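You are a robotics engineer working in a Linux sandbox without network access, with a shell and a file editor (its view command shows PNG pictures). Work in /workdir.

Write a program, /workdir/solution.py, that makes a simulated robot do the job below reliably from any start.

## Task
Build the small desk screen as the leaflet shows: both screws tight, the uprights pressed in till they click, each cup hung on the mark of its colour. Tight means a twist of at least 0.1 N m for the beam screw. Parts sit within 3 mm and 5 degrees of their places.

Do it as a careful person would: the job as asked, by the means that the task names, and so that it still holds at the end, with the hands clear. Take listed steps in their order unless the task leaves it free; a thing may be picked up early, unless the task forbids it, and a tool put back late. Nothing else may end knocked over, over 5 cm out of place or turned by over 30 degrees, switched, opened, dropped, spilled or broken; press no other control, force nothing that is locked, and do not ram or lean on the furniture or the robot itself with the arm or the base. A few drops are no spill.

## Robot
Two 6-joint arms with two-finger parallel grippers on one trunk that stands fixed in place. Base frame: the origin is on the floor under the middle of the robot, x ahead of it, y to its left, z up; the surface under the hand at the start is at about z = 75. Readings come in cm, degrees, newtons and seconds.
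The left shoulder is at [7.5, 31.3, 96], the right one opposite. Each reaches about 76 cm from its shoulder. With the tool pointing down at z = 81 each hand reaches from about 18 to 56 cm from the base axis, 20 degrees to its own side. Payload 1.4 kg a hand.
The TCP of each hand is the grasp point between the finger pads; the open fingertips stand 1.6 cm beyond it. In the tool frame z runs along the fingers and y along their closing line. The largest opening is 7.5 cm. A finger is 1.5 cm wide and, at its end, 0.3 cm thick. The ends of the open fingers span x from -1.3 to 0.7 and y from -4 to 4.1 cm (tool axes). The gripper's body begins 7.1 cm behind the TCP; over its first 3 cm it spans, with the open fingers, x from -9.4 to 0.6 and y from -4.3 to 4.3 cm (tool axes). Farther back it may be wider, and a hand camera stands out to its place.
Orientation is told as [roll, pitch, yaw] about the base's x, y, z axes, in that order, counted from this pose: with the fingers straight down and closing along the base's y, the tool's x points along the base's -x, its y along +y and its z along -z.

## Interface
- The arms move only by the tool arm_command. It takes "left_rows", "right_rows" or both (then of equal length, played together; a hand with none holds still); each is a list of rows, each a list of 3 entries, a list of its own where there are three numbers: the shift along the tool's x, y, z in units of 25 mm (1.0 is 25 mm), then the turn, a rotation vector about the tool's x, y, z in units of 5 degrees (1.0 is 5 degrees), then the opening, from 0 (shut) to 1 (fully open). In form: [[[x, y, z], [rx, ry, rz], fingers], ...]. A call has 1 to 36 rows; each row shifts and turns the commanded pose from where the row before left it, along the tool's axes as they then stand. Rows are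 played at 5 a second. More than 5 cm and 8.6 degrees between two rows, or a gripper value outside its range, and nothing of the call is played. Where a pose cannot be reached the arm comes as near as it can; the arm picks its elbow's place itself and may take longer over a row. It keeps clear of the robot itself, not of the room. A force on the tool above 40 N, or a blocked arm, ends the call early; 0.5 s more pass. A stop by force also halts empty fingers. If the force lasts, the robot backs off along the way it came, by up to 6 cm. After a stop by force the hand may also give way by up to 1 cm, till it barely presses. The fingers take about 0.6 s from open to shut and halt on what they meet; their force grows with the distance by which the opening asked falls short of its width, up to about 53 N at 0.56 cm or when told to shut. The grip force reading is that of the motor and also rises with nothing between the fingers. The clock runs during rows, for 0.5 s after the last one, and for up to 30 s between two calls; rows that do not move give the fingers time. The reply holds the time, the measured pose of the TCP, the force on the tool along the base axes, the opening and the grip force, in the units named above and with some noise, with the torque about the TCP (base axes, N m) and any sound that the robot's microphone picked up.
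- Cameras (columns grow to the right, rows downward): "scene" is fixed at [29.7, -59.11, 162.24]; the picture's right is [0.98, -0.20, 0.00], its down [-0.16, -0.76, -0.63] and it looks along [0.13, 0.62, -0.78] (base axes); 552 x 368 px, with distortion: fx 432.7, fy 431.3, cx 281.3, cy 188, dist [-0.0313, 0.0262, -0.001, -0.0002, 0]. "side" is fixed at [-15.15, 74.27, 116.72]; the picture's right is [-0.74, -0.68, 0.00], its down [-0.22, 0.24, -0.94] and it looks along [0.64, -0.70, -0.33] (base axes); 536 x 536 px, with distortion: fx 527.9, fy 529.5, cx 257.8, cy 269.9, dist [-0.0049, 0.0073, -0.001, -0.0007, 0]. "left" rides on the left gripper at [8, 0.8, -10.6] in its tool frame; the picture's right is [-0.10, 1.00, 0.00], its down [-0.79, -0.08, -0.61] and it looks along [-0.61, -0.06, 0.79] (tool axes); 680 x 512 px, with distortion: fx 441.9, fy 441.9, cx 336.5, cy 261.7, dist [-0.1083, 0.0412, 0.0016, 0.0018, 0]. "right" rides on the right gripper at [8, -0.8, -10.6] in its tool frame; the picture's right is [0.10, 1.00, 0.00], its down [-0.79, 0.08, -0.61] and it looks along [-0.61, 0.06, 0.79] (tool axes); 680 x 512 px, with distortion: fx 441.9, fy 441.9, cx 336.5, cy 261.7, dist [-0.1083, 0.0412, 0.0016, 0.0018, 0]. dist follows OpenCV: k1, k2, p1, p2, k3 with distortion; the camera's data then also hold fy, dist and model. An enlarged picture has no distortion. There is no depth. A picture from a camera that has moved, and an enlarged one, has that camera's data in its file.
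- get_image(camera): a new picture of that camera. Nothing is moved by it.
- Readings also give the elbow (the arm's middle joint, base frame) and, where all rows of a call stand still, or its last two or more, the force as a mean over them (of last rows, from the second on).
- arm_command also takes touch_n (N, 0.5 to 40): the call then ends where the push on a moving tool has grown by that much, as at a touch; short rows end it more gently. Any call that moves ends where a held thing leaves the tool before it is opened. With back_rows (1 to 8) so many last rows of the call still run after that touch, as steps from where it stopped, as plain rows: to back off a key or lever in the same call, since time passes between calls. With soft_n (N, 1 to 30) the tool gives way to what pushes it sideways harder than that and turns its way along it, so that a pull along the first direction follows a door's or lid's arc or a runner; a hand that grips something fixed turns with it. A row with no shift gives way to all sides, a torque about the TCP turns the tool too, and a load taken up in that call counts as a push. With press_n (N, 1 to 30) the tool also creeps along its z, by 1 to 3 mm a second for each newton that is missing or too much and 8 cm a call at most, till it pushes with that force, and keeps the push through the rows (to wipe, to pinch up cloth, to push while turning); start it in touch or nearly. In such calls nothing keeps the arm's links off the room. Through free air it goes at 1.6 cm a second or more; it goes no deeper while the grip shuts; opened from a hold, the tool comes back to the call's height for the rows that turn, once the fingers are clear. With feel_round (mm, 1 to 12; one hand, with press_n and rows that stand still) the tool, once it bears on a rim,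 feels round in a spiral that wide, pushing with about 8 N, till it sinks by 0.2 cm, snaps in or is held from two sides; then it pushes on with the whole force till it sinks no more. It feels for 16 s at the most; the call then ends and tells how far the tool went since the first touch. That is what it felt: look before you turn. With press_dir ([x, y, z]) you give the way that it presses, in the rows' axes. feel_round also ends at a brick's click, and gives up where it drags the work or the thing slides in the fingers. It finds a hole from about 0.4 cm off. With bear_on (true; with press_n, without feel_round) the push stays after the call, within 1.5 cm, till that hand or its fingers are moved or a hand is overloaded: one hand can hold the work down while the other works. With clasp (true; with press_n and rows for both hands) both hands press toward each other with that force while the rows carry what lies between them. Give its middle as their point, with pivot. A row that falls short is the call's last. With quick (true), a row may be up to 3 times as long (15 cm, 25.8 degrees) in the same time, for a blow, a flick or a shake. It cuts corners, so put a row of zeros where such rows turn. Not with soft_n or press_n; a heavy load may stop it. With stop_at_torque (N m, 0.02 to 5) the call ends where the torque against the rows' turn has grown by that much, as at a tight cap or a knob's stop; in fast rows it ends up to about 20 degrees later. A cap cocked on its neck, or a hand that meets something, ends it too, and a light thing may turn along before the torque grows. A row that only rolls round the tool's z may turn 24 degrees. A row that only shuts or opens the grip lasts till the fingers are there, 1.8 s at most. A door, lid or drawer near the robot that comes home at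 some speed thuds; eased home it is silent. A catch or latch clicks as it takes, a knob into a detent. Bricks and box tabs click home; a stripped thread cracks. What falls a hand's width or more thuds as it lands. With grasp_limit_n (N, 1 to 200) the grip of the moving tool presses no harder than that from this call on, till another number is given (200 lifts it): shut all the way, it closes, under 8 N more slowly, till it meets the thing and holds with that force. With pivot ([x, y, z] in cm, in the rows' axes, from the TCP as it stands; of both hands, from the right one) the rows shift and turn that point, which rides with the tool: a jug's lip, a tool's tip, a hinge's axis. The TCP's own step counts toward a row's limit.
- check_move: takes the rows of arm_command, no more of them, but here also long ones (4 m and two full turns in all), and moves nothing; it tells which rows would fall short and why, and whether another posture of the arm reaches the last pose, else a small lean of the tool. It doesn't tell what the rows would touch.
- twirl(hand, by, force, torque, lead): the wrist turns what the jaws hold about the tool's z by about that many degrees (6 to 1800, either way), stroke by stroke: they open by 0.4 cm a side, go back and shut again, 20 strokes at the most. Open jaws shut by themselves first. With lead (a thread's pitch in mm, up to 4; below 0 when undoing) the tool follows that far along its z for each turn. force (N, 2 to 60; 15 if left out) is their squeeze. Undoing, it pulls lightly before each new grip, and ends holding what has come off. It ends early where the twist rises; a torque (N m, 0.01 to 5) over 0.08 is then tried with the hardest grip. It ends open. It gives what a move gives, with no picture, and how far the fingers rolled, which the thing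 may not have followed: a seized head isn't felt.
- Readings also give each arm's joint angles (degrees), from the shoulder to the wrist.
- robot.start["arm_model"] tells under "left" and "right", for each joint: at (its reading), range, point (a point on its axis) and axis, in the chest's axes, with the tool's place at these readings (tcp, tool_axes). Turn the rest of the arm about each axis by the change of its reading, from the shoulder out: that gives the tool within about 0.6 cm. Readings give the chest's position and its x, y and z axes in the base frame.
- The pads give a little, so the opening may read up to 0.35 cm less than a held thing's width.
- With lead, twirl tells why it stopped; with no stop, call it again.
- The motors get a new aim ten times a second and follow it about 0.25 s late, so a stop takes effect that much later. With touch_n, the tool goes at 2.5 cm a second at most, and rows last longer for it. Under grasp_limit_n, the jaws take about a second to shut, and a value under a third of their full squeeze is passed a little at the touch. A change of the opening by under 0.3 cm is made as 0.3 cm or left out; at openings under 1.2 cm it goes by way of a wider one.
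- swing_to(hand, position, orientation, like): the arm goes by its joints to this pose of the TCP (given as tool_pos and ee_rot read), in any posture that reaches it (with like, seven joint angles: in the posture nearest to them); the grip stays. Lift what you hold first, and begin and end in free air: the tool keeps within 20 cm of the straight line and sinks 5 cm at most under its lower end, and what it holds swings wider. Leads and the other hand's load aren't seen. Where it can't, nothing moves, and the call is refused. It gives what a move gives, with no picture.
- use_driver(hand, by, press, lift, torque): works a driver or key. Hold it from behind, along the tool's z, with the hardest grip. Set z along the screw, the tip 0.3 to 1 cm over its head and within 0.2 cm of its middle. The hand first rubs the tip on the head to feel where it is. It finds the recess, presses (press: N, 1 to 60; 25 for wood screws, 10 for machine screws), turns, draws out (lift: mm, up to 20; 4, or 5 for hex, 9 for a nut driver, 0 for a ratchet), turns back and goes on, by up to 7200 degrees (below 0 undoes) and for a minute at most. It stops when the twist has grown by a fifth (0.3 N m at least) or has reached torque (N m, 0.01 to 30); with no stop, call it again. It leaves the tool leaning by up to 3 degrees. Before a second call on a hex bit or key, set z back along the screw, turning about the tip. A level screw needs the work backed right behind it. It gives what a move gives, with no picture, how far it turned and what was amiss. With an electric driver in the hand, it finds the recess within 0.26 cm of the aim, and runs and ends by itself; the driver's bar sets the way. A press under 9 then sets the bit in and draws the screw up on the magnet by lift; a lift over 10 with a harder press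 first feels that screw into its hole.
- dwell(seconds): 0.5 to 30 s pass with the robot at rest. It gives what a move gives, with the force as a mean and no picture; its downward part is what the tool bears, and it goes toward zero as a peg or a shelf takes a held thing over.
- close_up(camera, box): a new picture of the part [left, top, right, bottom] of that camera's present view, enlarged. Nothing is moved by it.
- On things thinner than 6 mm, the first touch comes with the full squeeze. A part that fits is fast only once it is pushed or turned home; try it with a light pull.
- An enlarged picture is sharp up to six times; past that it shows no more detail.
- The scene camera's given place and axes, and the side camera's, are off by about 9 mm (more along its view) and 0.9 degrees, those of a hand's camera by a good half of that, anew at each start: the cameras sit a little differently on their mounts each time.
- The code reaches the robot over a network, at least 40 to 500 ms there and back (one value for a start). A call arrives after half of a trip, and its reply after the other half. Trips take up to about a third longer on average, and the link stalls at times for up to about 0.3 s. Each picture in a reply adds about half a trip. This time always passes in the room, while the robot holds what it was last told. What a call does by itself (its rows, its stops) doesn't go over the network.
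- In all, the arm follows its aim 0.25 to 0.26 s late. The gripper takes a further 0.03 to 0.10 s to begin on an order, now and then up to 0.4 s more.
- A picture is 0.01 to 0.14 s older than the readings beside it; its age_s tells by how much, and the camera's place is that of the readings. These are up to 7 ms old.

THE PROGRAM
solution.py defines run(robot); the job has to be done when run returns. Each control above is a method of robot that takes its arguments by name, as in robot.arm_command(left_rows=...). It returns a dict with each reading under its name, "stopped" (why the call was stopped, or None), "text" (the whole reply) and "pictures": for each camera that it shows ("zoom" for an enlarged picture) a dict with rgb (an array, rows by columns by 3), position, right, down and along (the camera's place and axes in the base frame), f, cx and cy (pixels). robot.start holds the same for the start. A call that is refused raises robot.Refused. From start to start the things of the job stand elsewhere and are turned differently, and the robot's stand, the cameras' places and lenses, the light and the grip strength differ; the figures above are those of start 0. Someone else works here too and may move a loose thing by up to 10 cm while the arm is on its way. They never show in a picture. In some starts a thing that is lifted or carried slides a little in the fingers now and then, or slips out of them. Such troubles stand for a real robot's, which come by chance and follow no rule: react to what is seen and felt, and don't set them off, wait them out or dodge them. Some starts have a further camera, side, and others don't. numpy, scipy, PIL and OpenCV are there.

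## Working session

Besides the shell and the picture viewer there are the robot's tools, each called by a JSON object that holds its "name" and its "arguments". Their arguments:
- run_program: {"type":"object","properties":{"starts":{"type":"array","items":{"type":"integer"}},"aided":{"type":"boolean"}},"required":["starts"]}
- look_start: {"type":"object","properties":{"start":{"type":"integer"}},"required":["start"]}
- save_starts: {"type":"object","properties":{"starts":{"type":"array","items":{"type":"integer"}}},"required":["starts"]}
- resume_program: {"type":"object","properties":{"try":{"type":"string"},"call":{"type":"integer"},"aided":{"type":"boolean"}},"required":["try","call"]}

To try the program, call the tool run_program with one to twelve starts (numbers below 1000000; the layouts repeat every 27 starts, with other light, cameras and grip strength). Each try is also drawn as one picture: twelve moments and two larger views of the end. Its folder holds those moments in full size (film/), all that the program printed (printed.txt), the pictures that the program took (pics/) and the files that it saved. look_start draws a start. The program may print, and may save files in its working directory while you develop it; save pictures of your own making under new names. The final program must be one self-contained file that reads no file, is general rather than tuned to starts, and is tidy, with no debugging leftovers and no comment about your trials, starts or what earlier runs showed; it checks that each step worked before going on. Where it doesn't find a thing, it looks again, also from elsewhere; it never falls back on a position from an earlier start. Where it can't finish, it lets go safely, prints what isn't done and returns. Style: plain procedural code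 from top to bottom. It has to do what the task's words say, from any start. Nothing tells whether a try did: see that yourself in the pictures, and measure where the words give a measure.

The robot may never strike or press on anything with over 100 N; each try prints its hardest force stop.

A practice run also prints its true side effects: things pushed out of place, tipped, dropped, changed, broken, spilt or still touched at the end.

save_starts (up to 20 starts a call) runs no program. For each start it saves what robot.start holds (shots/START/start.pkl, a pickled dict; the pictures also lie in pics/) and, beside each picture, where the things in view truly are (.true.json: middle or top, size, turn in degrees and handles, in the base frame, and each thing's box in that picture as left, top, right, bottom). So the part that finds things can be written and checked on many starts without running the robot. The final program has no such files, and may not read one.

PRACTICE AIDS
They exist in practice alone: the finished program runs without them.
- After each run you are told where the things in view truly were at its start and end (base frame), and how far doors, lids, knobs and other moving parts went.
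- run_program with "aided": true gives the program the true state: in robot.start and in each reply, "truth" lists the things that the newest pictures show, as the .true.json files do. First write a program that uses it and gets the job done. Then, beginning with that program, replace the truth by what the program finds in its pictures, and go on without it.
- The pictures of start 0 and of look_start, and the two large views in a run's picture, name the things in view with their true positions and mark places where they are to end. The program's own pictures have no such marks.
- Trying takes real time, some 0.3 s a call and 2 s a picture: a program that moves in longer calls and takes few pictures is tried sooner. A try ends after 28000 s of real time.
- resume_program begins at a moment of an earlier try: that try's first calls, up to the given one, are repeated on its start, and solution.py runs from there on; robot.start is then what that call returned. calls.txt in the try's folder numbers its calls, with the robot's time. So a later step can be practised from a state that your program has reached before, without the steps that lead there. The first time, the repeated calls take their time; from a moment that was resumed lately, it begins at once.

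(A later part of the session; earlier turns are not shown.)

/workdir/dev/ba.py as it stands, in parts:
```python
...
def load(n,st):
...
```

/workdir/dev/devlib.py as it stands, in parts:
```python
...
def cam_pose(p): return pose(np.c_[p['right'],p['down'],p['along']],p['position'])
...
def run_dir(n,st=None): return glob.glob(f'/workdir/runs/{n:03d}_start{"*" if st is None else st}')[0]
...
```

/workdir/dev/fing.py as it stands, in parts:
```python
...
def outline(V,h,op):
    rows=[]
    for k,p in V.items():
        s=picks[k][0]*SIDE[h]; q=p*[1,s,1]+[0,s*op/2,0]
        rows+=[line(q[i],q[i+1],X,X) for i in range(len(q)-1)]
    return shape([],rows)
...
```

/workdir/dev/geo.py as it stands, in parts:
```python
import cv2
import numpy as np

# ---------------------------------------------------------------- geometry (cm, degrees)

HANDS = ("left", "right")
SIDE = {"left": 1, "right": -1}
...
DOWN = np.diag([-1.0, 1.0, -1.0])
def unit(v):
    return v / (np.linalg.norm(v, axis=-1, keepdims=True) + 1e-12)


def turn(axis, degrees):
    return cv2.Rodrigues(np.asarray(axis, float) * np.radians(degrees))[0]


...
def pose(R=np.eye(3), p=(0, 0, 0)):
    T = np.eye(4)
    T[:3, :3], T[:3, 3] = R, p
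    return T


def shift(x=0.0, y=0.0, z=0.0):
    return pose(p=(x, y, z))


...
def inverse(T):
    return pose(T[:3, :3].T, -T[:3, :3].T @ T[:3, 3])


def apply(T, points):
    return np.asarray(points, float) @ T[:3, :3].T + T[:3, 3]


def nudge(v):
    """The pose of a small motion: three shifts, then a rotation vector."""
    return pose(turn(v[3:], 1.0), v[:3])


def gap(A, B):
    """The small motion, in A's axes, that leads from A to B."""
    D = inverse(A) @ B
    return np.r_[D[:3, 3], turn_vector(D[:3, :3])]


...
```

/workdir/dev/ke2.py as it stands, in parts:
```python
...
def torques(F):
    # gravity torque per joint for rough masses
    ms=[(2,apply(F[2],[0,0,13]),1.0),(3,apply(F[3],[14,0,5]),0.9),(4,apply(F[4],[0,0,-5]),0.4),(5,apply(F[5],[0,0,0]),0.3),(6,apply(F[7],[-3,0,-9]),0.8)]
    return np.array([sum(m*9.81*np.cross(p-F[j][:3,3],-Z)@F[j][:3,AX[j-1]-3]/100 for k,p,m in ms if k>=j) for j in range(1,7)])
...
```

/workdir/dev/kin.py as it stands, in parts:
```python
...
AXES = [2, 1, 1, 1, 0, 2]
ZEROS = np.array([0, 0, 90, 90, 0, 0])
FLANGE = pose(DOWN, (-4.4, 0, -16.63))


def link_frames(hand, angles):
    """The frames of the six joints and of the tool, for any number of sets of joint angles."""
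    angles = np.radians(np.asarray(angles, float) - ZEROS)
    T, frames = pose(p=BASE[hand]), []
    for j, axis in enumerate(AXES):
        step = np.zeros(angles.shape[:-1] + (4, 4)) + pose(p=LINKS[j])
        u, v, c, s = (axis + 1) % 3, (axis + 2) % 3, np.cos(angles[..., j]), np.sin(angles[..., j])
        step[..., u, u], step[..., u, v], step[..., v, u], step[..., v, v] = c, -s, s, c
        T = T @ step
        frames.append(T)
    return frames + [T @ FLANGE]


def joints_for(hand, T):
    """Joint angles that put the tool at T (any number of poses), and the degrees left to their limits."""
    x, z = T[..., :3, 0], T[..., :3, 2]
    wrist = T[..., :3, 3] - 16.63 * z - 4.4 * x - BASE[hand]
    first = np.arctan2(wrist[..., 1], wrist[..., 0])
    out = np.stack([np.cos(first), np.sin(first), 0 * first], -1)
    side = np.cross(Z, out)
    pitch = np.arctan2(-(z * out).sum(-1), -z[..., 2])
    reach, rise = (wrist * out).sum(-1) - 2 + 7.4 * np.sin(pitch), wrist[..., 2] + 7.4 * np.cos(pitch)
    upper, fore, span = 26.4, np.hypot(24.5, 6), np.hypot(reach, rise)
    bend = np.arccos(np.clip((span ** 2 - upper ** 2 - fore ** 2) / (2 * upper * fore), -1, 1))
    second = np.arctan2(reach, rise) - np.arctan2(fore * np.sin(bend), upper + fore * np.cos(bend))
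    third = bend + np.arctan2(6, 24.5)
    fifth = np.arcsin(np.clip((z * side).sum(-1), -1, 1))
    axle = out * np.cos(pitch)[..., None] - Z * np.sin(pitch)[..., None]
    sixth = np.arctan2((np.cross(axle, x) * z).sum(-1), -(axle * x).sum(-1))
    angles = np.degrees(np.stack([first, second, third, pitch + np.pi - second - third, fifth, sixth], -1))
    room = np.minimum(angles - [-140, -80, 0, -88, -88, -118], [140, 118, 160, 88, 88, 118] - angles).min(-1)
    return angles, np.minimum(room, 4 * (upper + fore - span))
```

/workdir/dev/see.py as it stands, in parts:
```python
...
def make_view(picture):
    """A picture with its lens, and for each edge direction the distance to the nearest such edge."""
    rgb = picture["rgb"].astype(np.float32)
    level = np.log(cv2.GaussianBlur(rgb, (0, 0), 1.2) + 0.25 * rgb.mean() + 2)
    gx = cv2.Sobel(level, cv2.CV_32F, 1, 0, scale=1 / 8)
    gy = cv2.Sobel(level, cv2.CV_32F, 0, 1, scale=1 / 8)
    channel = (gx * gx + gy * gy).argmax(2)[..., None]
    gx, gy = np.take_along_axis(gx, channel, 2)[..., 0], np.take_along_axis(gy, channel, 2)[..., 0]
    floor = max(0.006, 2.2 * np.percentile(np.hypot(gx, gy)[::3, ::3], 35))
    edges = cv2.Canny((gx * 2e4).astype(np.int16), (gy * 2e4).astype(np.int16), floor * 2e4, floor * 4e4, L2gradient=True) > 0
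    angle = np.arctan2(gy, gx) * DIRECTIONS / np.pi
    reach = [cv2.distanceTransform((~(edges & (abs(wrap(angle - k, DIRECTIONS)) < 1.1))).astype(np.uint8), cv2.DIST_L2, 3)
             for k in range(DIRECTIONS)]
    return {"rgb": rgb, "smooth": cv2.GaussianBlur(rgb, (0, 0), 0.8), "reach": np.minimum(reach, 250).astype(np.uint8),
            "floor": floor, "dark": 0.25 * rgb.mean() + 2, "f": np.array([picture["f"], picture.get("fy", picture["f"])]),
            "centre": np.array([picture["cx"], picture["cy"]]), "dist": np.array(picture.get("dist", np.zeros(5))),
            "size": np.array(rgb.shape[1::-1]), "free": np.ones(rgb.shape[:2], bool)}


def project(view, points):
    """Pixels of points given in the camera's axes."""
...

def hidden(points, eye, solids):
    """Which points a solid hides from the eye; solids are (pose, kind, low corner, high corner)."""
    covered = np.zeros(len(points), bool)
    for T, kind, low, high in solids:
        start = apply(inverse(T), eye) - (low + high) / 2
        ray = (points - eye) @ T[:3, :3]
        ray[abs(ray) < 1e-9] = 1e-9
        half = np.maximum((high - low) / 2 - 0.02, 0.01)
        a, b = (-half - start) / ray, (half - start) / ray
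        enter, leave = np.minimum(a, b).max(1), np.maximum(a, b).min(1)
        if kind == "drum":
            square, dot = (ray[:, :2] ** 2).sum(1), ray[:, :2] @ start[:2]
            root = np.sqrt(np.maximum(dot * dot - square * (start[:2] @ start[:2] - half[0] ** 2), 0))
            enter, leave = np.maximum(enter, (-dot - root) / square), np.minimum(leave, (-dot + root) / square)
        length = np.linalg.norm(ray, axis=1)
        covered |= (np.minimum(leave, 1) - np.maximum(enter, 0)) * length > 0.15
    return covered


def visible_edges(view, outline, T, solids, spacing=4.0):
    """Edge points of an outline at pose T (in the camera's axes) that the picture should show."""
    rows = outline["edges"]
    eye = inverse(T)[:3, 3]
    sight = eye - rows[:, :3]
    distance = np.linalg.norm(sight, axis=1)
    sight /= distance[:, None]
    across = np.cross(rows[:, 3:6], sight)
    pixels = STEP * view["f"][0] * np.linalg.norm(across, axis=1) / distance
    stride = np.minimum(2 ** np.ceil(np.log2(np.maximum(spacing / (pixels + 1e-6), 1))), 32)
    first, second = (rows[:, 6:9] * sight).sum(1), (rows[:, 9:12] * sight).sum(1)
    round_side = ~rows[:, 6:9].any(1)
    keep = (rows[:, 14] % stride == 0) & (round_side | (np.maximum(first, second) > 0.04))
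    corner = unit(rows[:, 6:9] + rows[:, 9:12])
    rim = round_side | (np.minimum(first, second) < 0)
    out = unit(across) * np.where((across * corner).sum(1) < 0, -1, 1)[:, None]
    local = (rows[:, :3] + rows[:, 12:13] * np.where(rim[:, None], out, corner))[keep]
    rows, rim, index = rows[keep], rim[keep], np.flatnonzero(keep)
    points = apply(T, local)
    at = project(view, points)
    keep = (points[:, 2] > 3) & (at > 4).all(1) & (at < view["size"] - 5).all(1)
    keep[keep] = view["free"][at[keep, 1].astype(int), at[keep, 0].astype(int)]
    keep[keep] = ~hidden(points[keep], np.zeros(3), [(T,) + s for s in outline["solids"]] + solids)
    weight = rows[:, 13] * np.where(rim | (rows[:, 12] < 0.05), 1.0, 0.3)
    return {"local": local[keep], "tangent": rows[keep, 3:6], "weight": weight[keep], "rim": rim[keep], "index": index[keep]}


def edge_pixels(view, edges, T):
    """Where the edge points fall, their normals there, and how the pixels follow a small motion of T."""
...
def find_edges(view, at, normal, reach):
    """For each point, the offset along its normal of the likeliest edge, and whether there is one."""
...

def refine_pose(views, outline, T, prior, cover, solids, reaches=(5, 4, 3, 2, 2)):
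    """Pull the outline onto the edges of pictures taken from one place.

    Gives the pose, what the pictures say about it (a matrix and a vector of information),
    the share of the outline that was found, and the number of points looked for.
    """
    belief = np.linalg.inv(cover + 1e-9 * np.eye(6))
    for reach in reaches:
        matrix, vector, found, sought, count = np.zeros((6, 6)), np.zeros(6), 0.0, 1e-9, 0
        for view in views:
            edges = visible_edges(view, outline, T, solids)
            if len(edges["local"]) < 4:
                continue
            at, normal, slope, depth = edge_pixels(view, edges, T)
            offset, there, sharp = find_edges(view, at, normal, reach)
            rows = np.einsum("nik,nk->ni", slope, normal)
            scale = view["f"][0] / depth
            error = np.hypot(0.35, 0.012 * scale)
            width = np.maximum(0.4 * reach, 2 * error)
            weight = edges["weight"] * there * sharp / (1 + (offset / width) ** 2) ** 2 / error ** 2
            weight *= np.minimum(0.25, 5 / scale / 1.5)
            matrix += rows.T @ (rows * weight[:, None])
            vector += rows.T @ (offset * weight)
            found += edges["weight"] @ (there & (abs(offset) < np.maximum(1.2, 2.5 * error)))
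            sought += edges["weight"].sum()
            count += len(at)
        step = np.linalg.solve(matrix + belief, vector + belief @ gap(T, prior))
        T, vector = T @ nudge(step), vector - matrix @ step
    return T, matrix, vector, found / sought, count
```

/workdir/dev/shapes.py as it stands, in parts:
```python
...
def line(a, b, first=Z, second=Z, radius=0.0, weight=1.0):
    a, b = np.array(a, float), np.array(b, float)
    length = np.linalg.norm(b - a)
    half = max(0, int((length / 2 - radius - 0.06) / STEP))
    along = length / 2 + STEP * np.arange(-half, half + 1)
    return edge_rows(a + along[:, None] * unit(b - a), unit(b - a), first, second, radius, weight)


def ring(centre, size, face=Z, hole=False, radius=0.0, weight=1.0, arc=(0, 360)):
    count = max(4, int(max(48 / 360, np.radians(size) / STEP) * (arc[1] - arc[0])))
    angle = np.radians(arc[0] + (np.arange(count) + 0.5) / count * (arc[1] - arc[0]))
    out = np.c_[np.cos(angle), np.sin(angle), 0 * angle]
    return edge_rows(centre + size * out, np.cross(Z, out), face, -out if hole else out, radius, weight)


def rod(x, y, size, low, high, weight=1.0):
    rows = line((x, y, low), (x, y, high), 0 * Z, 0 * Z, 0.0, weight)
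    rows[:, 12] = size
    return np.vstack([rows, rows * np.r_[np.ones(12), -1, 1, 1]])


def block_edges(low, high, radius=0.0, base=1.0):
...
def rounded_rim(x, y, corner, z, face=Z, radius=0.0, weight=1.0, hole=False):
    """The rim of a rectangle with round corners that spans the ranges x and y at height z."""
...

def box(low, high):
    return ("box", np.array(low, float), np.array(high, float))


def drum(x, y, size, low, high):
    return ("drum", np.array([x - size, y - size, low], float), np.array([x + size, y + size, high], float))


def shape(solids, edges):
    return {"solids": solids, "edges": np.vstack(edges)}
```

View /tmp/g.png

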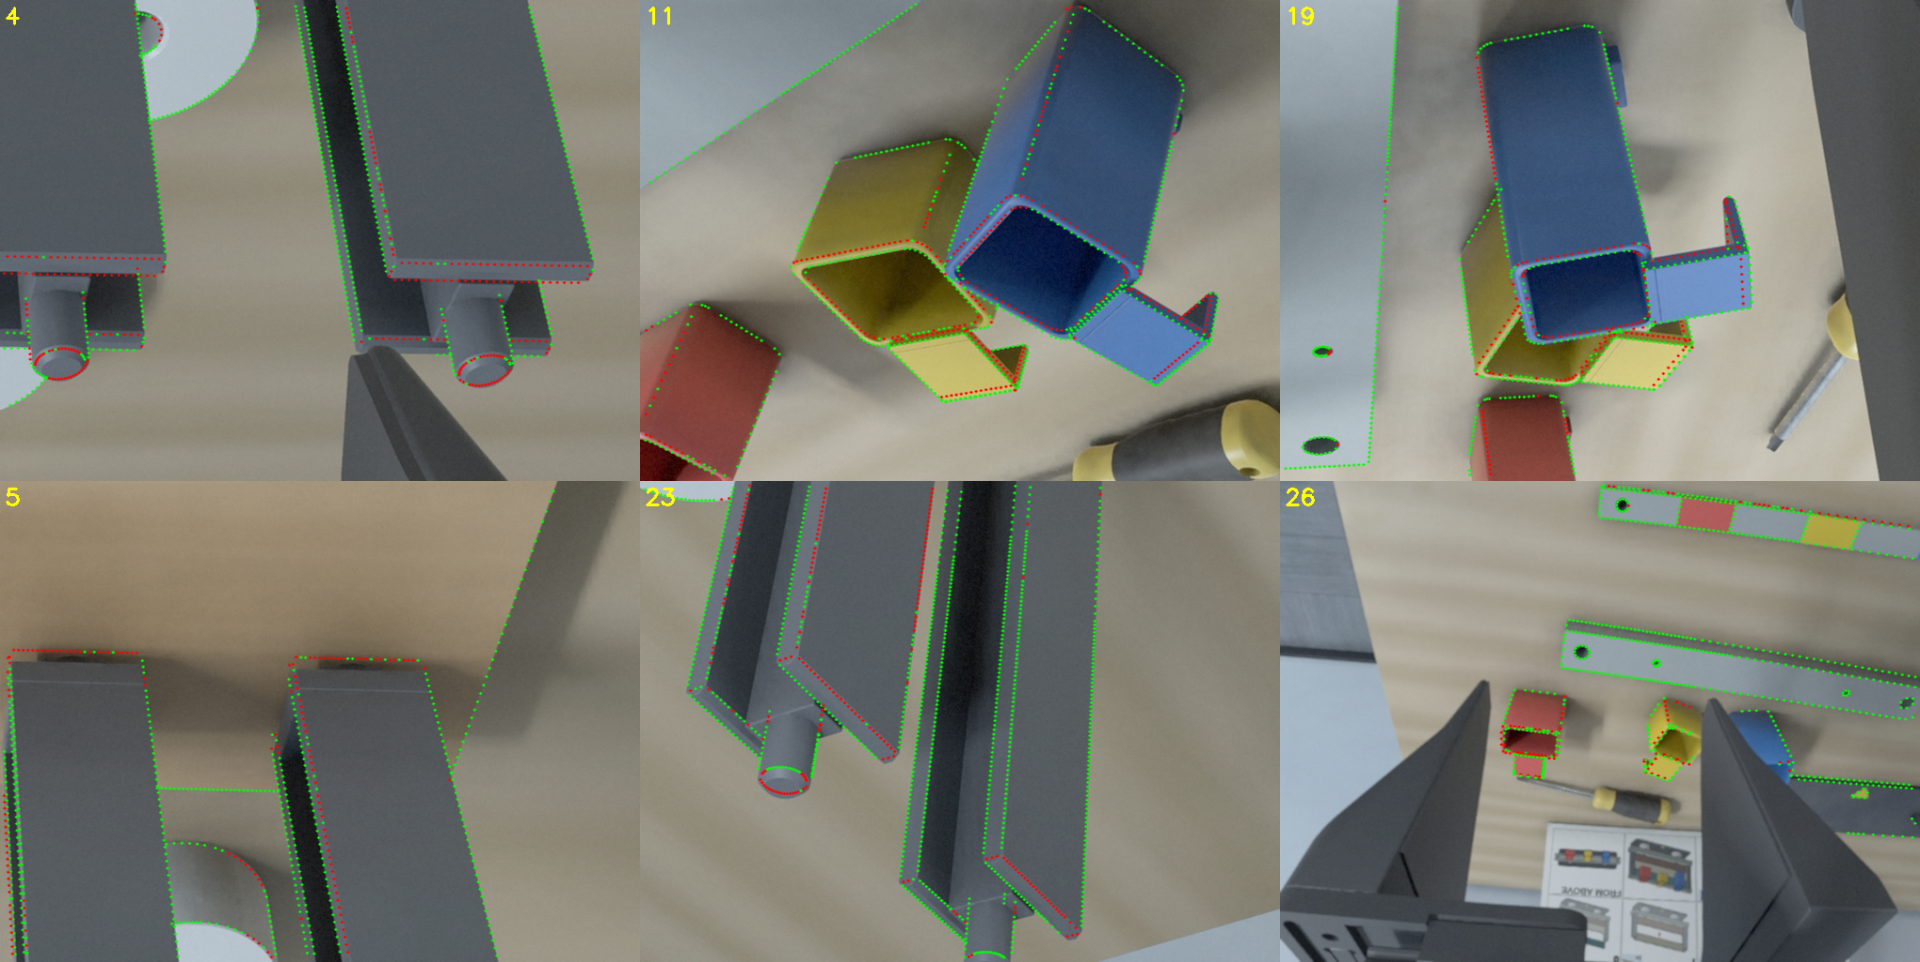

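```bash
cd /workdir/dev; cat > parts.py <<'E'
from kin import *
# ---------------------------------------------------------------- the parts of the kit
# Each part has its origin in the middle of the face that it rests on; long parts lie along x.
# The screen's front is on the foot's -y side, and a cup's hook points along the cup's +y.

STUD, POST, MARK = 10.0, 17.2, 10.5
CUPS = {"pen": (2.3, 3.35, 8.9), "clip": (2.5, 3.35, 5.4), "note": (2.9, 3.15, 6.9)}
HOOK = 2.67


def foot_shape():
    mark = [(-1.36, -2.64, 0.8), (1.36, -2.64, 0.8), (0, -4.6, 0.8)]
    edges = [rounded_rim((-17, 17), (-5.04, 5.04), 1.57, 0.8, Z, 0.2), rounded_rim((-17, 17), (-5.04, 5.04), 1.57, 0, -Z, 0.2, 0.3)]
    edges += [line(mark[i], mark[i - 1]) for i in range(3)]
    for x in (-STUD, STUD):
        edges += [rod(x, 0, 0.6, 0.8, 4.7, 0.5), ring((x, 0, 4.8), 0.6, radius=0.1), ring((x, 0, 4.8), 0.25, hole=True)]
    patches = [patch("dark", (-16, -4, 0.8), (16, 4, 0.8)), patch("yellow", (-0.3, -3.7, 0.8), (0.3, -3.0, 0.8), 0.2)]
    return shape([box((-17, -5, 0), (17, 5, 0.8))] + [drum(x, 0, 0.6, 0, 4.8) for x in (-STUD, STUD)], edges, patches)


def spacer_shape():
    edges = [ring((0, 0, 3), 2.6), ring((0, 0, 0), 2.6, -Z, radius=0.2, weight=0.5), rod(0, 0, 2.6, 0, 3)]
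    return shape([drum(0, 0, 2.6, 0, 3)], edges, [patch("white", (-1.7, -1.7, 3), (1.7, 1.7, 3))], 0)


def beam_shape():
    low, high = (-19, -2, 0), (19, 2, 2.4)
    holes = [ring((s * x, 0, 2.4), size, hole=True) for s in (-1, 1) for x, size in ((POST, 0.705), (STUD, 0.32))]
    return shape([box(low, high)], [block_edges(low, high, 0.025, 0.4)] + holes, [patch("grey", (-16, -1.5, 2.4), (16, 1.5, 2.4))], 180)


def screw_shape():
    edges = [ring((0, 0, 0.4), 0.55, radius=0.12), ring((0, 0, 0), 0.55, -Z), rod(0, 0, 0.55, 0, 0.3), rod(0, 0, 0.29, -2, 0)]
    return shape([drum(0, 0, 0.55, 0, 0.4), drum(0, 0, 0.29, -2, 0)], edges, [patch("grey", (-0.3, -0.3, 0.4), (0.3, 0.3, 0.4))], 0)


def upright_shape():
    flanges = [((-1.4, -1.025, 0), (1.4, -0.655, 14)), ((-1.4, 0.655, 0), (1.4, 1.025, 14))]
    solids = [box(*flange) for flange in flanges] + [box((-0.45, -0.7, 0), (0.45, 0.7, 14)), box((-1.4, -1, 0), (1.4, 1, 0.8)),
                                                      drum(0, 0, 0.4, 14, 15.1), drum(0, 0, 0.67, -2, 0)]
    edges = [block_edges(*flange, 0.02) for flange in flanges]
    edges += [rod(0, 0, 0.405, 14.1, 14.95), ring((0, 0, 15.1), 0.405, radius=0.2), rod(0, 0, 0.675, -2, 0)]
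    return shape(solids, edges, [patch("dark", (-0.5, 0, 1), (0.5, 0, 13))], 180)


def slat_shape(colour):
    low, high = (-16.68, -0.6, 0), (16.68, 0.6, 4.4)
    return shape([box(low, high)], [block_edges(low, high, 0.11, 0.6)], [patch(colour, (-16, -0.2, 4.4), (16, 0.2, 4.4))], 180)


def rail_shape():
    low, high = (-19, -1.1, 0), (19, 1.1, 1.4)
    edges = [block_edges(low, high, 0.0, 0.4)] + [ring((x, 0, 1.4), 0.466, hole=True) for x in (-POST, POST)]
    edges += [line((x + side, -1.1, 1.4), (x + side, 1.1, 1.4)) for x in (-MARK, 0, MARK) for side in (-2.2, 2.2)]
    patches = [patch(colour, (x - 1.7, -0.7, 1.4), (x + 1.7, 0.7, 1.4)) for colour, x in (("blue", -MARK), ("yellow", 0), ("red", MARK))]
    return shape([box(low, high)], edges, patches)


def cup_shape(name, colour):
    half, length, top = CUPS[name]
    back, rim = length - HOOK, top - 0.4
    plate, lip = ((-1.5, back - 0.25, top - 0.25), (1.5, length, top)), ((-1.5, length - 0.25, top - 2), (1.5, length, top))
    edges = [rounded_rim((-half, half), (-length, back), 0.57, rim, Z, 0.05),
             rounded_rim((0.3 - half, half - 0.3), (0.3 - length, back - 0.3), 0.4, rim, Z, 0.05, 0.5, True),
             rounded_rim((-half, half), (-length, back), 0.57, 0, -Z, 0.37, 0.4)]
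    edges += [line((s * half, y, 0), (s * half, y, rim), s * X, out, 0.57) for s in (-1, 1) for y, out in ((-length, -Y), (back, Y))]
    for low, high in (plate, lip):
        rows = block_edges(low, high, 0.02)
        seam = (abs(rows[:, 1] - length + 0.25) < 0.05) & (rows[:, 2] > top - 0.1) & (abs(rows[:, 3]) > 0.9)
        edges.append(rows[~seam])
    solids = [box((0.17 - half, 0.17 - length, 0), (half - 0.17, back - 0.17, rim)), box(*plate), box(*lip)]
    return shape(solids, edges, [patch(colour, (0.8 - half, 0.8 - length, 1), (half - 0.8, back - 0.8, rim)),
                                 patch(colour, (-1, back, top), (1, length - 0.4, top), 0.5)])


def block_shape():
    low, high = (-9.26, -4.02, 0), (9.26, 4.02, 2.2)
    return shape([box(low, high)], [block_edges(low, high, 0.05, 0.4)], [patch("wood", (1.5, -3.5, 2.2), (8.5, 3.5, 2.2))], 180)


SHAPES = {"foot": foot_shape(), "beam": beam_shape(), "rail": rail_shape(), "block": block_shape(),
          "pen": cup_shape("pen", "blue"), "clip": cup_shape("clip", "yellow"), "note": cup_shape("note", "red"),
          "teal slat": slat_shape("teal"), "brown slat": slat_shape("brown"), "beige slat": slat_shape("beige"),
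          "upright 1": upright_shape(), "upright 2": upright_shape(), "spacer 1": spacer_shape(), "spacer 2": spacer_shape(),
          "screw 1": screw_shape(), "screw 2": screw_shape()}
E
python3 - <<'E'
s=open('shapes.py').read()
s=s[:s.index('def shape(')]+'''def patch(colour, low, high, weight=1.0):
    """Points spread through a box that should all show one colour."""
    spread = (np.arange(1, 17)[:, None] * [0.618034, 0.414214, 0.732051]) % 1
    return colour, np.array(low) + spread * (np.array(high) - low), weight


def shape(solids, edges, patches=(), period=360):
    """A thing's solids, outline and colours; it looks the same after a turn by period (0: any turn)."""
    return {"solids": solids, "edges": np.vstack(edges), "patches": patches, "period": period}
'''
open('shapes.py','w').write(s)
E
cat > t.py <<'E'
from devlib import *
from parts import *
import collections
C=collections.defaultdict(list)
def lg(c): c=np.log(c+3.); return np.stack([c[...,0]-c[...,1],c[...,2]-c[...,1],c.max(-1)],-1)
gx,gy=np.meshgrid(np.arange(24,66,1.5),np.arange(-45,46,1.5)); G=np.c_[gx.ravel(),gy.ravel(),gx.ravel()*0+75]
for n,st in [(5,4),(9,0),(9,1),(9,2),(9,8)]:
    d=pickle.load(open(f'ba_{n}_{st}.pkl','rb')); W=[]
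    sl=iter(['teal slat','brown slat','beige slat'])
    for k,T in d['W']:
        k=next(sl) if k=='slat' else k+' 1' if k in('spacer','upright','screw') else k
        W.append((k,T@shift(z=0.5) if k[:2]=='up' else T))
    for v in d['views']:
        if 'share' in v: continue
        Ci=inverse(v['C']); sm=v['smooth'].astype(np.float32)
        def col(P):
            at=project(v,P); ok=(P[:,2]>3)&(at>2).all(1)&(at<v['size']-3).all(1); at=at.astype(int); ok[ok]=v['free'][at[ok,1],at[ok,0]]; return lg(sm[at[ok,1],at[ok,0]])
        t=col(apply(Ci,G)); ref=np.median(t,0); C['table']+=list(t[::20]-ref)
        for i,(k,T) in enumerate(W):
            sol=[(Ci@T2,)+s for j,(k2,T2) in enumerate(W) if j!=i for s in SHAPES[k2]['solids']]
            for c,P,w in SHAPES[k]['patches']:
                P=apply(Ci@T,P); P=P[~hidden(P,np.zeros(3),sol)]
                C[k,c]+=list(col(P)-ref)
for k,c in C.items(): print(k,len(c),*np.percentile(c,[10,50,90],axis=0).T)
E
python3 t.py
```

```text
table 7741 [-0.18  0.    0.08] [-0.08 -0.    0.27] [-0.66  0.    0.29]
('screw 1', 'grey') 2758 [-0.17 -0.12 -0.07] [0.17 0.22 0.26] [-0.28  0.02  0.36]
('clip', 'yellow') 3000 [0.03 0.05 0.22] [-1.69 -0.97 -0.69] [-1.02  0.36  0.62]
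('teal slat', 'teal') 1083 [-0.74 -0.69 -0.58] [0.2  0.24 0.26] [-0.26 -0.01  0.11]
('brown slat', 'brown') 1157 [0.08 0.13 0.16] [0.03 0.08 0.12] [-0.38 -0.13 -0.01]
('beige slat', 'beige') 1227 [-0.11 -0.09 -0.07] [0.07 0.11 0.14] [0.22 0.44 0.54]
('upright 1', 'dark') 1363 [-0.21 -0.17 -0.13] [0.21 0.27 0.33] [-1.06 -0.26  0.16]
('note', 'red') 1774 [0.64 0.86 1.28] [0.01 0.15 0.19] [-0.56  0.36  0.57]
('pen', 'blue') 3477 [-0.85 -0.69 -0.54] [0.67 0.75 0.94] [-0.73  0.33  0.56]
('spacer 1', 'white') 1827 [-0.17 -0.15 -0.14] [0.2  0.23 0.25] [0.31 0.58 0.72]
('foot', 'dark') 1841 [-0.2  -0.17 -0.14] [0.23 0.27 0.31] [-0.74 -0.51 -0.35]
('foot', 'yellow') 2319 [0.04 0.06 0.07] [-1.19 -1.07 -0.91] [0.37 0.5  0.65]
('beam', 'grey') 1870 [-0.17 -0.16 -0.14] [0.17 0.2  0.22] [-0.05  0.12  0.29]
('rail', 'blue') 1874 [-0.85 -0.75 -0.59] [0.69 0.77 0.81] [-0.    0.23  0.44]
('rail', 'yellow') 1579 [0.03 0.05 0.06] [-1.19 -0.95 -0.71] [0.02 0.33 0.52]
('rail', 'red') 1061 [0.63 0.81 0.96] [0.11 0.14 0.16] [0.19 0.35 0.49]
('block', 'wood') 1281 [0.07 0.11 0.14] [-0.16 -0.11 -0.02] [-0.1   0.14  0.31]
```

```bash
cd /workdir/dev; python3 - <<'E'
s=open('geo.py').read()
s=s.replace("import numpy as np\n","import numpy as np\nfrom scipy.spatial import ConvexHull\n")
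open('geo.py','w').write(s)
s=open('shapes.py').read()
a=s.index('def box('); b=s.index('def patch(')
s=s[:a]+'''def box(low, high, cuts=()):
    """A convex solid: a box, from which planes may cut something off."""
    return np.array(low, float), np.array(high, float), np.reshape(cuts, (-1, 4))


def drum(x, y, size, low, high):
    out = np.array([turn(Z, 22.5 * k)[0] for k in range(16)])
    return box((x - size, y - size, low), (x + size, y + size, high), np.c_[out, -out @ (x, y, 0) - 0.98 * size])


def hull(points, swell):
    cuts = np.unique(ConvexHull(points).equations.round(4), axis=0) - [0, 0, 0, swell]
    return box(points.min(0) - swell, points.max(0) + swell, cuts)


def solid_distance(points, low, high, cuts):
    beyond = np.maximum(low - points, points - high)
    distance = np.linalg.norm(np.maximum(beyond, 0), axis=-1) + np.minimum(beyond.max(-1), 0)
    return np.maximum(distance, (points @ cuts[:, :3].T + cuts[:, 3]).max(-1)) if len(cuts) else distance


'''+s[b:]
open('shapes.py','w').write(s)
s=open('see.py').read()
a=s.index('def hidden('); b=s.index('def visible_edges(')
s=s[:a]+'''def hidden(points, solids):
    """Which points a solid hides from the camera; solids are (pose, low corner, high corner, cuts)."""
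    covered, length = np.zeros(len(points), bool), np.linalg.norm(points, axis=1)
    for T, low, high, cuts in solids:
        middle, size = apply(T, (low + high) / 2), np.linalg.norm(high - low) / 2
        along = np.clip(points @ middle / length, 0, length)
        near = np.flatnonzero((middle @ middle - along * (2 * points @ middle / length - along) < size ** 2) & ~covered)
        if len(near):
            planes = np.vstack([np.c_[np.eye(3), 0.02 - high], np.c_[-np.eye(3), low + 0.02], cuts]) @ inverse(T)
            rate = points[near] @ planes[:, :3].T + 1e-12
            meet = -planes[:, 3] / rate
            enter, leave = np.where(rate < 0, meet, 0).max(1), np.where(rate > 0, meet, 1).min(1)
            covered[near] = (np.minimum(leave, 1) - np.maximum(enter, 0)) * length[near] > 0.15
    return covered


def in_picture(view, points, border=4):
    at = project(view, points)
    return (points[..., 2] > 3) & (at > border).all(-1) & (at < view["size"] - 1 - border).all(-1)


'''+s[b:]
s=s.replace('''    at = project(view, points)
    keep = (points[:, 2] > 3) & (at > 4).all(1) & (at < view["size"] - 5).all(1)
    keep[keep] = view["free"][at[keep, 1].astype(int), at[keep, 0].astype(int)]
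    keep[keep] = ~hidden(points[keep], np.zeros(3), [(T,) + s for s in outline["solids"]] + solids)
''','''    keep = in_picture(view, points)
    keep[keep] = ~hidden(points[keep], [(T,) + s for s in outline["solids"]] + solids)
''')
s=s.replace('''    rows, rim, index = rows[keep], rim[keep], np.flatnonzero(keep)
''','''    rows, rim = rows[keep], rim[keep]
''').replace(''', "rim": rim[keep], "index": index[keep]}''','}')
s=s.replace('''return {"rgb": rgb, "smooth"''','''return {"smooth"''').replace(''', "free": np.ones(rgb.shape[:2], bool)}''','}')
a=s.index('def refine_pose(')
s=s[:a]+'''def refine_pose(views, outline, T, prior, cover, solids):
    """Pull the outline onto the edges of pictures taken from one place.

    Gives the pose, what the pictures say about it (a matrix and a vector of information),
    the share of the outline that was found, and the number of points looked for.
    """
    belief = np.linalg.inv(cover + 1e-9 * np.eye(6))
    for stage, reach in enumerate((4, 4, 3, 2, 2)):
        if stage in (0, 2):
            shown = [(view, visible_edges(view, outline, T, solids)) for view in views]
        matrix, vector, found, sought, count = np.zeros((6, 6)), np.zeros(6), 0.0, 1e-9, 0
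        for view, edges in shown:
            if len(edges["local"]) < 4:
                continue
            at, normal, slope, depth = edge_pixels(view, edges, T)
            scale = view["f"][0] / depth
            offset, there, sharp = find_edges(view, at, normal, int(reach * np.clip(np.median(scale) / 40, 1, 2)))
            rows = np.einsum("nik,nk->ni", slope, normal)
            error = np.hypot(0.35, 0.012 * scale)
            width = np.maximum(0.4 * reach, 2 * error)
            weight = edges["weight"] * there * sharp / (1 + (offset / width) ** 2) ** 2 / error ** 2
            weight *= np.minimum(0.25, 3.3 / scale)
            matrix += rows.T @ (rows * weight[:, None])
            vector += rows.T @ (offset * weight)
            found += edges["weight"] @ (there & (abs(offset) < np.maximum(1.2, 2.5 * error)))
            sought += edges["weight"].sum()
            count += len(at)
        step = np.linalg.solve(matrix + belief, vector + belief @ gap(T, prior))
        T, vector = T @ nudge(step), vector - matrix @ step
    return T, matrix, vector, found / sought, count
'''
open('see.py','w').write(s)
s=open('kin.py').read()
s=s.replace('''and the degrees left to their limits."""''','''and how far the arm is from stretched."""''')
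s=s.replace('''    room = np.minimum(angles - [-140, -80, 0, -88, -88, -118], [140, 118, 160, 88, 88, 118] - angles).min(-1)
    return angles, np.minimum(room, 4 * (upper + fore - span))
''','''    return angles, upper + fore - span


def sag(hand, angles):
    """How far the links hang below what the motors read, by their own weight."""
    frames, droop = link_frames(hand, angles), np.zeros(np.shape(angles))
    for link, point, mass in MASSES:
        place = frames[link][..., :3, :] @ np.r_[point, 1]
        for j in range(1, min(link + 1, 5)):
            lever = np.cross(Z, place - frames[j][..., :3, 3])
            droop[..., j] += GIVE[j] * 0.0981 * mass * (lever * frames[j][..., :3, AXES[j]]).sum(-1)
    return droop


def camera_mount(hand):
    along = unit(np.array([-0.6093, -0.0598 * SIDE[hand], 0.7907]))
    right = np.array([-0.0976 * SIDE[hand], 0.9952, 0])
    right = unit(right - along * (right @ along))
    return pose(np.c_[right, np.cross(along, right), along], (7.955, 0.782 * SIDE[hand], -10.63))


def finger_outline(hand, width):
    edges = []
    for side, corners in FINGER_EDGES:
        corners = (np.array(corners) + [0, width / 2, 0]) * [1, side * SIDE[hand], 1]
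        edges += [line(a, b, X, X) for a, b in zip(corners, corners[1:])]
    return shape([], edges)


def body_solids(frames, width, with_camera):
    """The parts of an arm that may hide something from a camera."""
    tool = frames[6]
    solids = [(tool @ shift(y=side * width / 2),) + piece for side in (-1, 1) for piece in FINGER_PIECES[side]]
    solids += [(tool,) + box((-9.4, -6.4, -10.1), (0.85, 6.4, -6.15))]
    if with_camera:
        solids += [(tool,) + drum(-4.4, 0, 3.2, -20, -10), (tool,) + box((-2, -2.6, -13.5), (10.7, 2.6, -9.7)),
                   (frames[3],) + box((-3.5, -3.5, -11), (10, 3.5, 3.5)), (frames[2],) + box((-4, -3, 2), (24, 3, 9))]
    return solids


def body_spheres(frames, width):
    """Centres and radii of spheres that together enclose an arm."""
    fingers = [(6, x, side * (width / 2 + r), z, r) for x, z, r in FINGER_SPHERES for side in (-1, 1)]
    table = np.array(fingers + ARM_SPHERES)
    centres = [frames[k][..., None, :3, :3] @ table[table[:, 0] == k, 1:4, None] + frames[k][..., None, :3, 3:] for k in (6, 3, 2, 1)]
    return np.concatenate(centres, -3)[..., 0], table[:, 4]
''')
s=s.replace('''FLANGE = pose(DOWN, (-4.4, 0, -16.63))
''','''FLANGE = pose(DOWN, (-4.4, 0, -16.63))
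LOWEST = np.array([-140, -80, 0, -88, -88, -118])
HIGHEST = np.array([140, 118, 160, 88, 88, 118])
MASSES = [(1, (0, 0, 13), 1.0), (2, (14, 0, 5), 0.9), (3, (0, 0, -5), 0.4), (4, (0, 0, 0), 0.3), (6, (-3, 0, -9), 0.8)]
GIVE = [0, 0.04, 0.08, 0.37, 0.71]
FINGER_EDGES = [(-1, [(0.666, 0.388, 1.322), (0.691, 0.803, -1.14), (0.705, 2.542, -5.354), (0.683, 2.561, -6.247)]),
                (-1, [(0.527, 0.073, 1.668), (-0.675, 0.028, 1.452), (-4.519, 0.225, -2.992)]),
                (1, [(0.654, 0.277, 1.41), (0.682, 0.712, -1.135), (0.669, 2.31, -4.931), (0.425, 2.485, -6.505)]),
                (1, [(0.344, -0.044, 1.906), (-1.248, -0.071, 0.695), (-4.667, 0.158, -3.113)]),
                (1, [(0.747, -3.091, -6.349), (0.679, 2.467, -6.29)])]
FINGER_WAIST = [(0.7, 0, -1.14), (0.7, 0.78, -1.14), (-2.9, 0, -1.14), (-2.9, 0.4, -1.14)]
FINGER_TIP = [(0.68, 0, 1.65), (-0.75, 0, 1.65), (0.68, 0.33, 1.65), (-0.75, 0.3, 1.65)]
FINGER_ROOT = [(0.7, 0, -6.3), (0.7, 2.55, -5.2), (0.7, 2.55, -6.3), (-9.4, 0, -6.3), (-9.4, 0.5, -6.3), (-7.5, 0, -5.3)]
FINGER_PIECES = {side: [hull(np.array(FINGER_WAIST + end) * [1, side, 1], 0.1) for end in (FINGER_TIP, FINGER_ROOT)] for side in (-1, 1)}
FINGER_SPHERES = [(0.5, 1.47, 0.17), (-0.6, 1.47, 0.17), (0.45, 0.5, 0.26), (-0.5, 0.5, 0.24), (-1.35, 0.5, 0.22),
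                  (0.35, -0.8, 0.37), (-1, -0.8, 0.33), (-2.3, -0.8, 0.3), (0.1, -2.4, 0.65), (-1.9, -2.4, 0.5),
                  (-3.6, -2.4, 0.4), (-0.2, -4.1, 1.0), (-3, -4.1, 0.8), (-5.3, -4.1, 0.6), (-0.5, -5.6, 1.3),
                  (-3.5, -5.6, 1.0), (-6.3, -5.6, 0.9), (-8.7, -5.8, 0.7)]
ARM_SPHERES = ([(6, x, y, -8.2, 1.9) for x in (-1.2, -4.4, -7.6) for y in (-2.8, 0, 2.8)]
               + [(6, -4.4, 0, -12, 3.5), (6, -4.4, 0, -16.6, 3.5), (6, 2, 0, -12, 1), (6, 5, 0, -12, 1.2), (6, 8.7, 0, -11.6, 2.4)]
               + [(3, 0, 0, 0, 4), (3, 0, 0, -4, 3.5), (3, 6.5, 0, -7.4, 4.2), (2, 0, 0, 0, 5)]
               + [(2, x, 0, 6, 3) for x in (2, 6, 10, 14, 18, 21)] + [(1, 0, 0, z, 3.5) for z in (4, 10, 16, 21)])
''')
open('kin.py','w').write(s)
E
cat > t.py <<'E'
from devlib import *
from parts import *
ims=[]
for st in(2,4):
    d=pickle.load(open(f'/workdir/shots/{st}/start.pkl','rb')); p=d['pictures']['side']; v=make_view(p); Ci=inverse(cam_pose(p))
    im=cv2.resize((255*(p['rgb'][...,::-1]/255)**0.55).astype(np.uint8),None,fx=1.7,fy=1.7)
    for h in HANDS:
        s=SIDE[h]; q=d[h+'_joint angles']; q=np.array([-s*q[0],q[1],q[3],q[4],s*(q[5]-90),s*q[6]])
        c,r=body_spheres(link_frames(h,q),7.5); P=apply(Ci,c)
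        for a,z,rr in zip(project(v,P),P[:,2],r): cv2.circle(im,tuple((a*1.7).astype(int).tolist()),int(rr*v['f'][0]/z*1.7),(0,255,0),1)
    ims.append(cv2.resize(im,(900,900)))
cv2.imwrite('/tmp/g.png',np.hstack(ims))
d=pickle.load(open('ba_5_4.pkl','rb')); print([gap(np.eye(4),v['rel']).round(3) for v in d['views'] if 'share' in v][:6])
L=pickle.load(open(run_dir(9,0)+'/log.pkl','rb')); print(L[10]['pic']['right'].tolist(),L[10]['pic']['position'].tolist())
import ke2; q=np.array([10,20,80,60,20,30.]); print(ke2.torques(ke2.frames('left',q))*np.r_[GIVE,0],sag('left',q))
E
python3 t.py
```

```text
[array([ 0.  ,  0.  ,  0.  , -0.01,  0.  ,  0.  ]), array([ 0.  ,  0.01, -0.01, -0.03,  0.  ,  0.  ]), array([ 0.  ,  0.  ,  0.  , -0.01, -0.  ,  0.  ]), array([ 0.  ,  0.01,  0.01, -0.02, -0.  ,  0.  ]), array([ 0.  ,  0.  ,  0.  , -0.01,  0.  , -0.  ]), array([ 0.  ,  0.  ,  0.  , -0.01,  0.01, -0.01])]
[0.2743, 0.7347, 0.6205] [17.61, 20.28, 101.13]
[ 0.    0.32  0.44  0.17 -0.1   0.  ] [ 0.    0.32  0.44  0.17 -0.1   0.  ]
```

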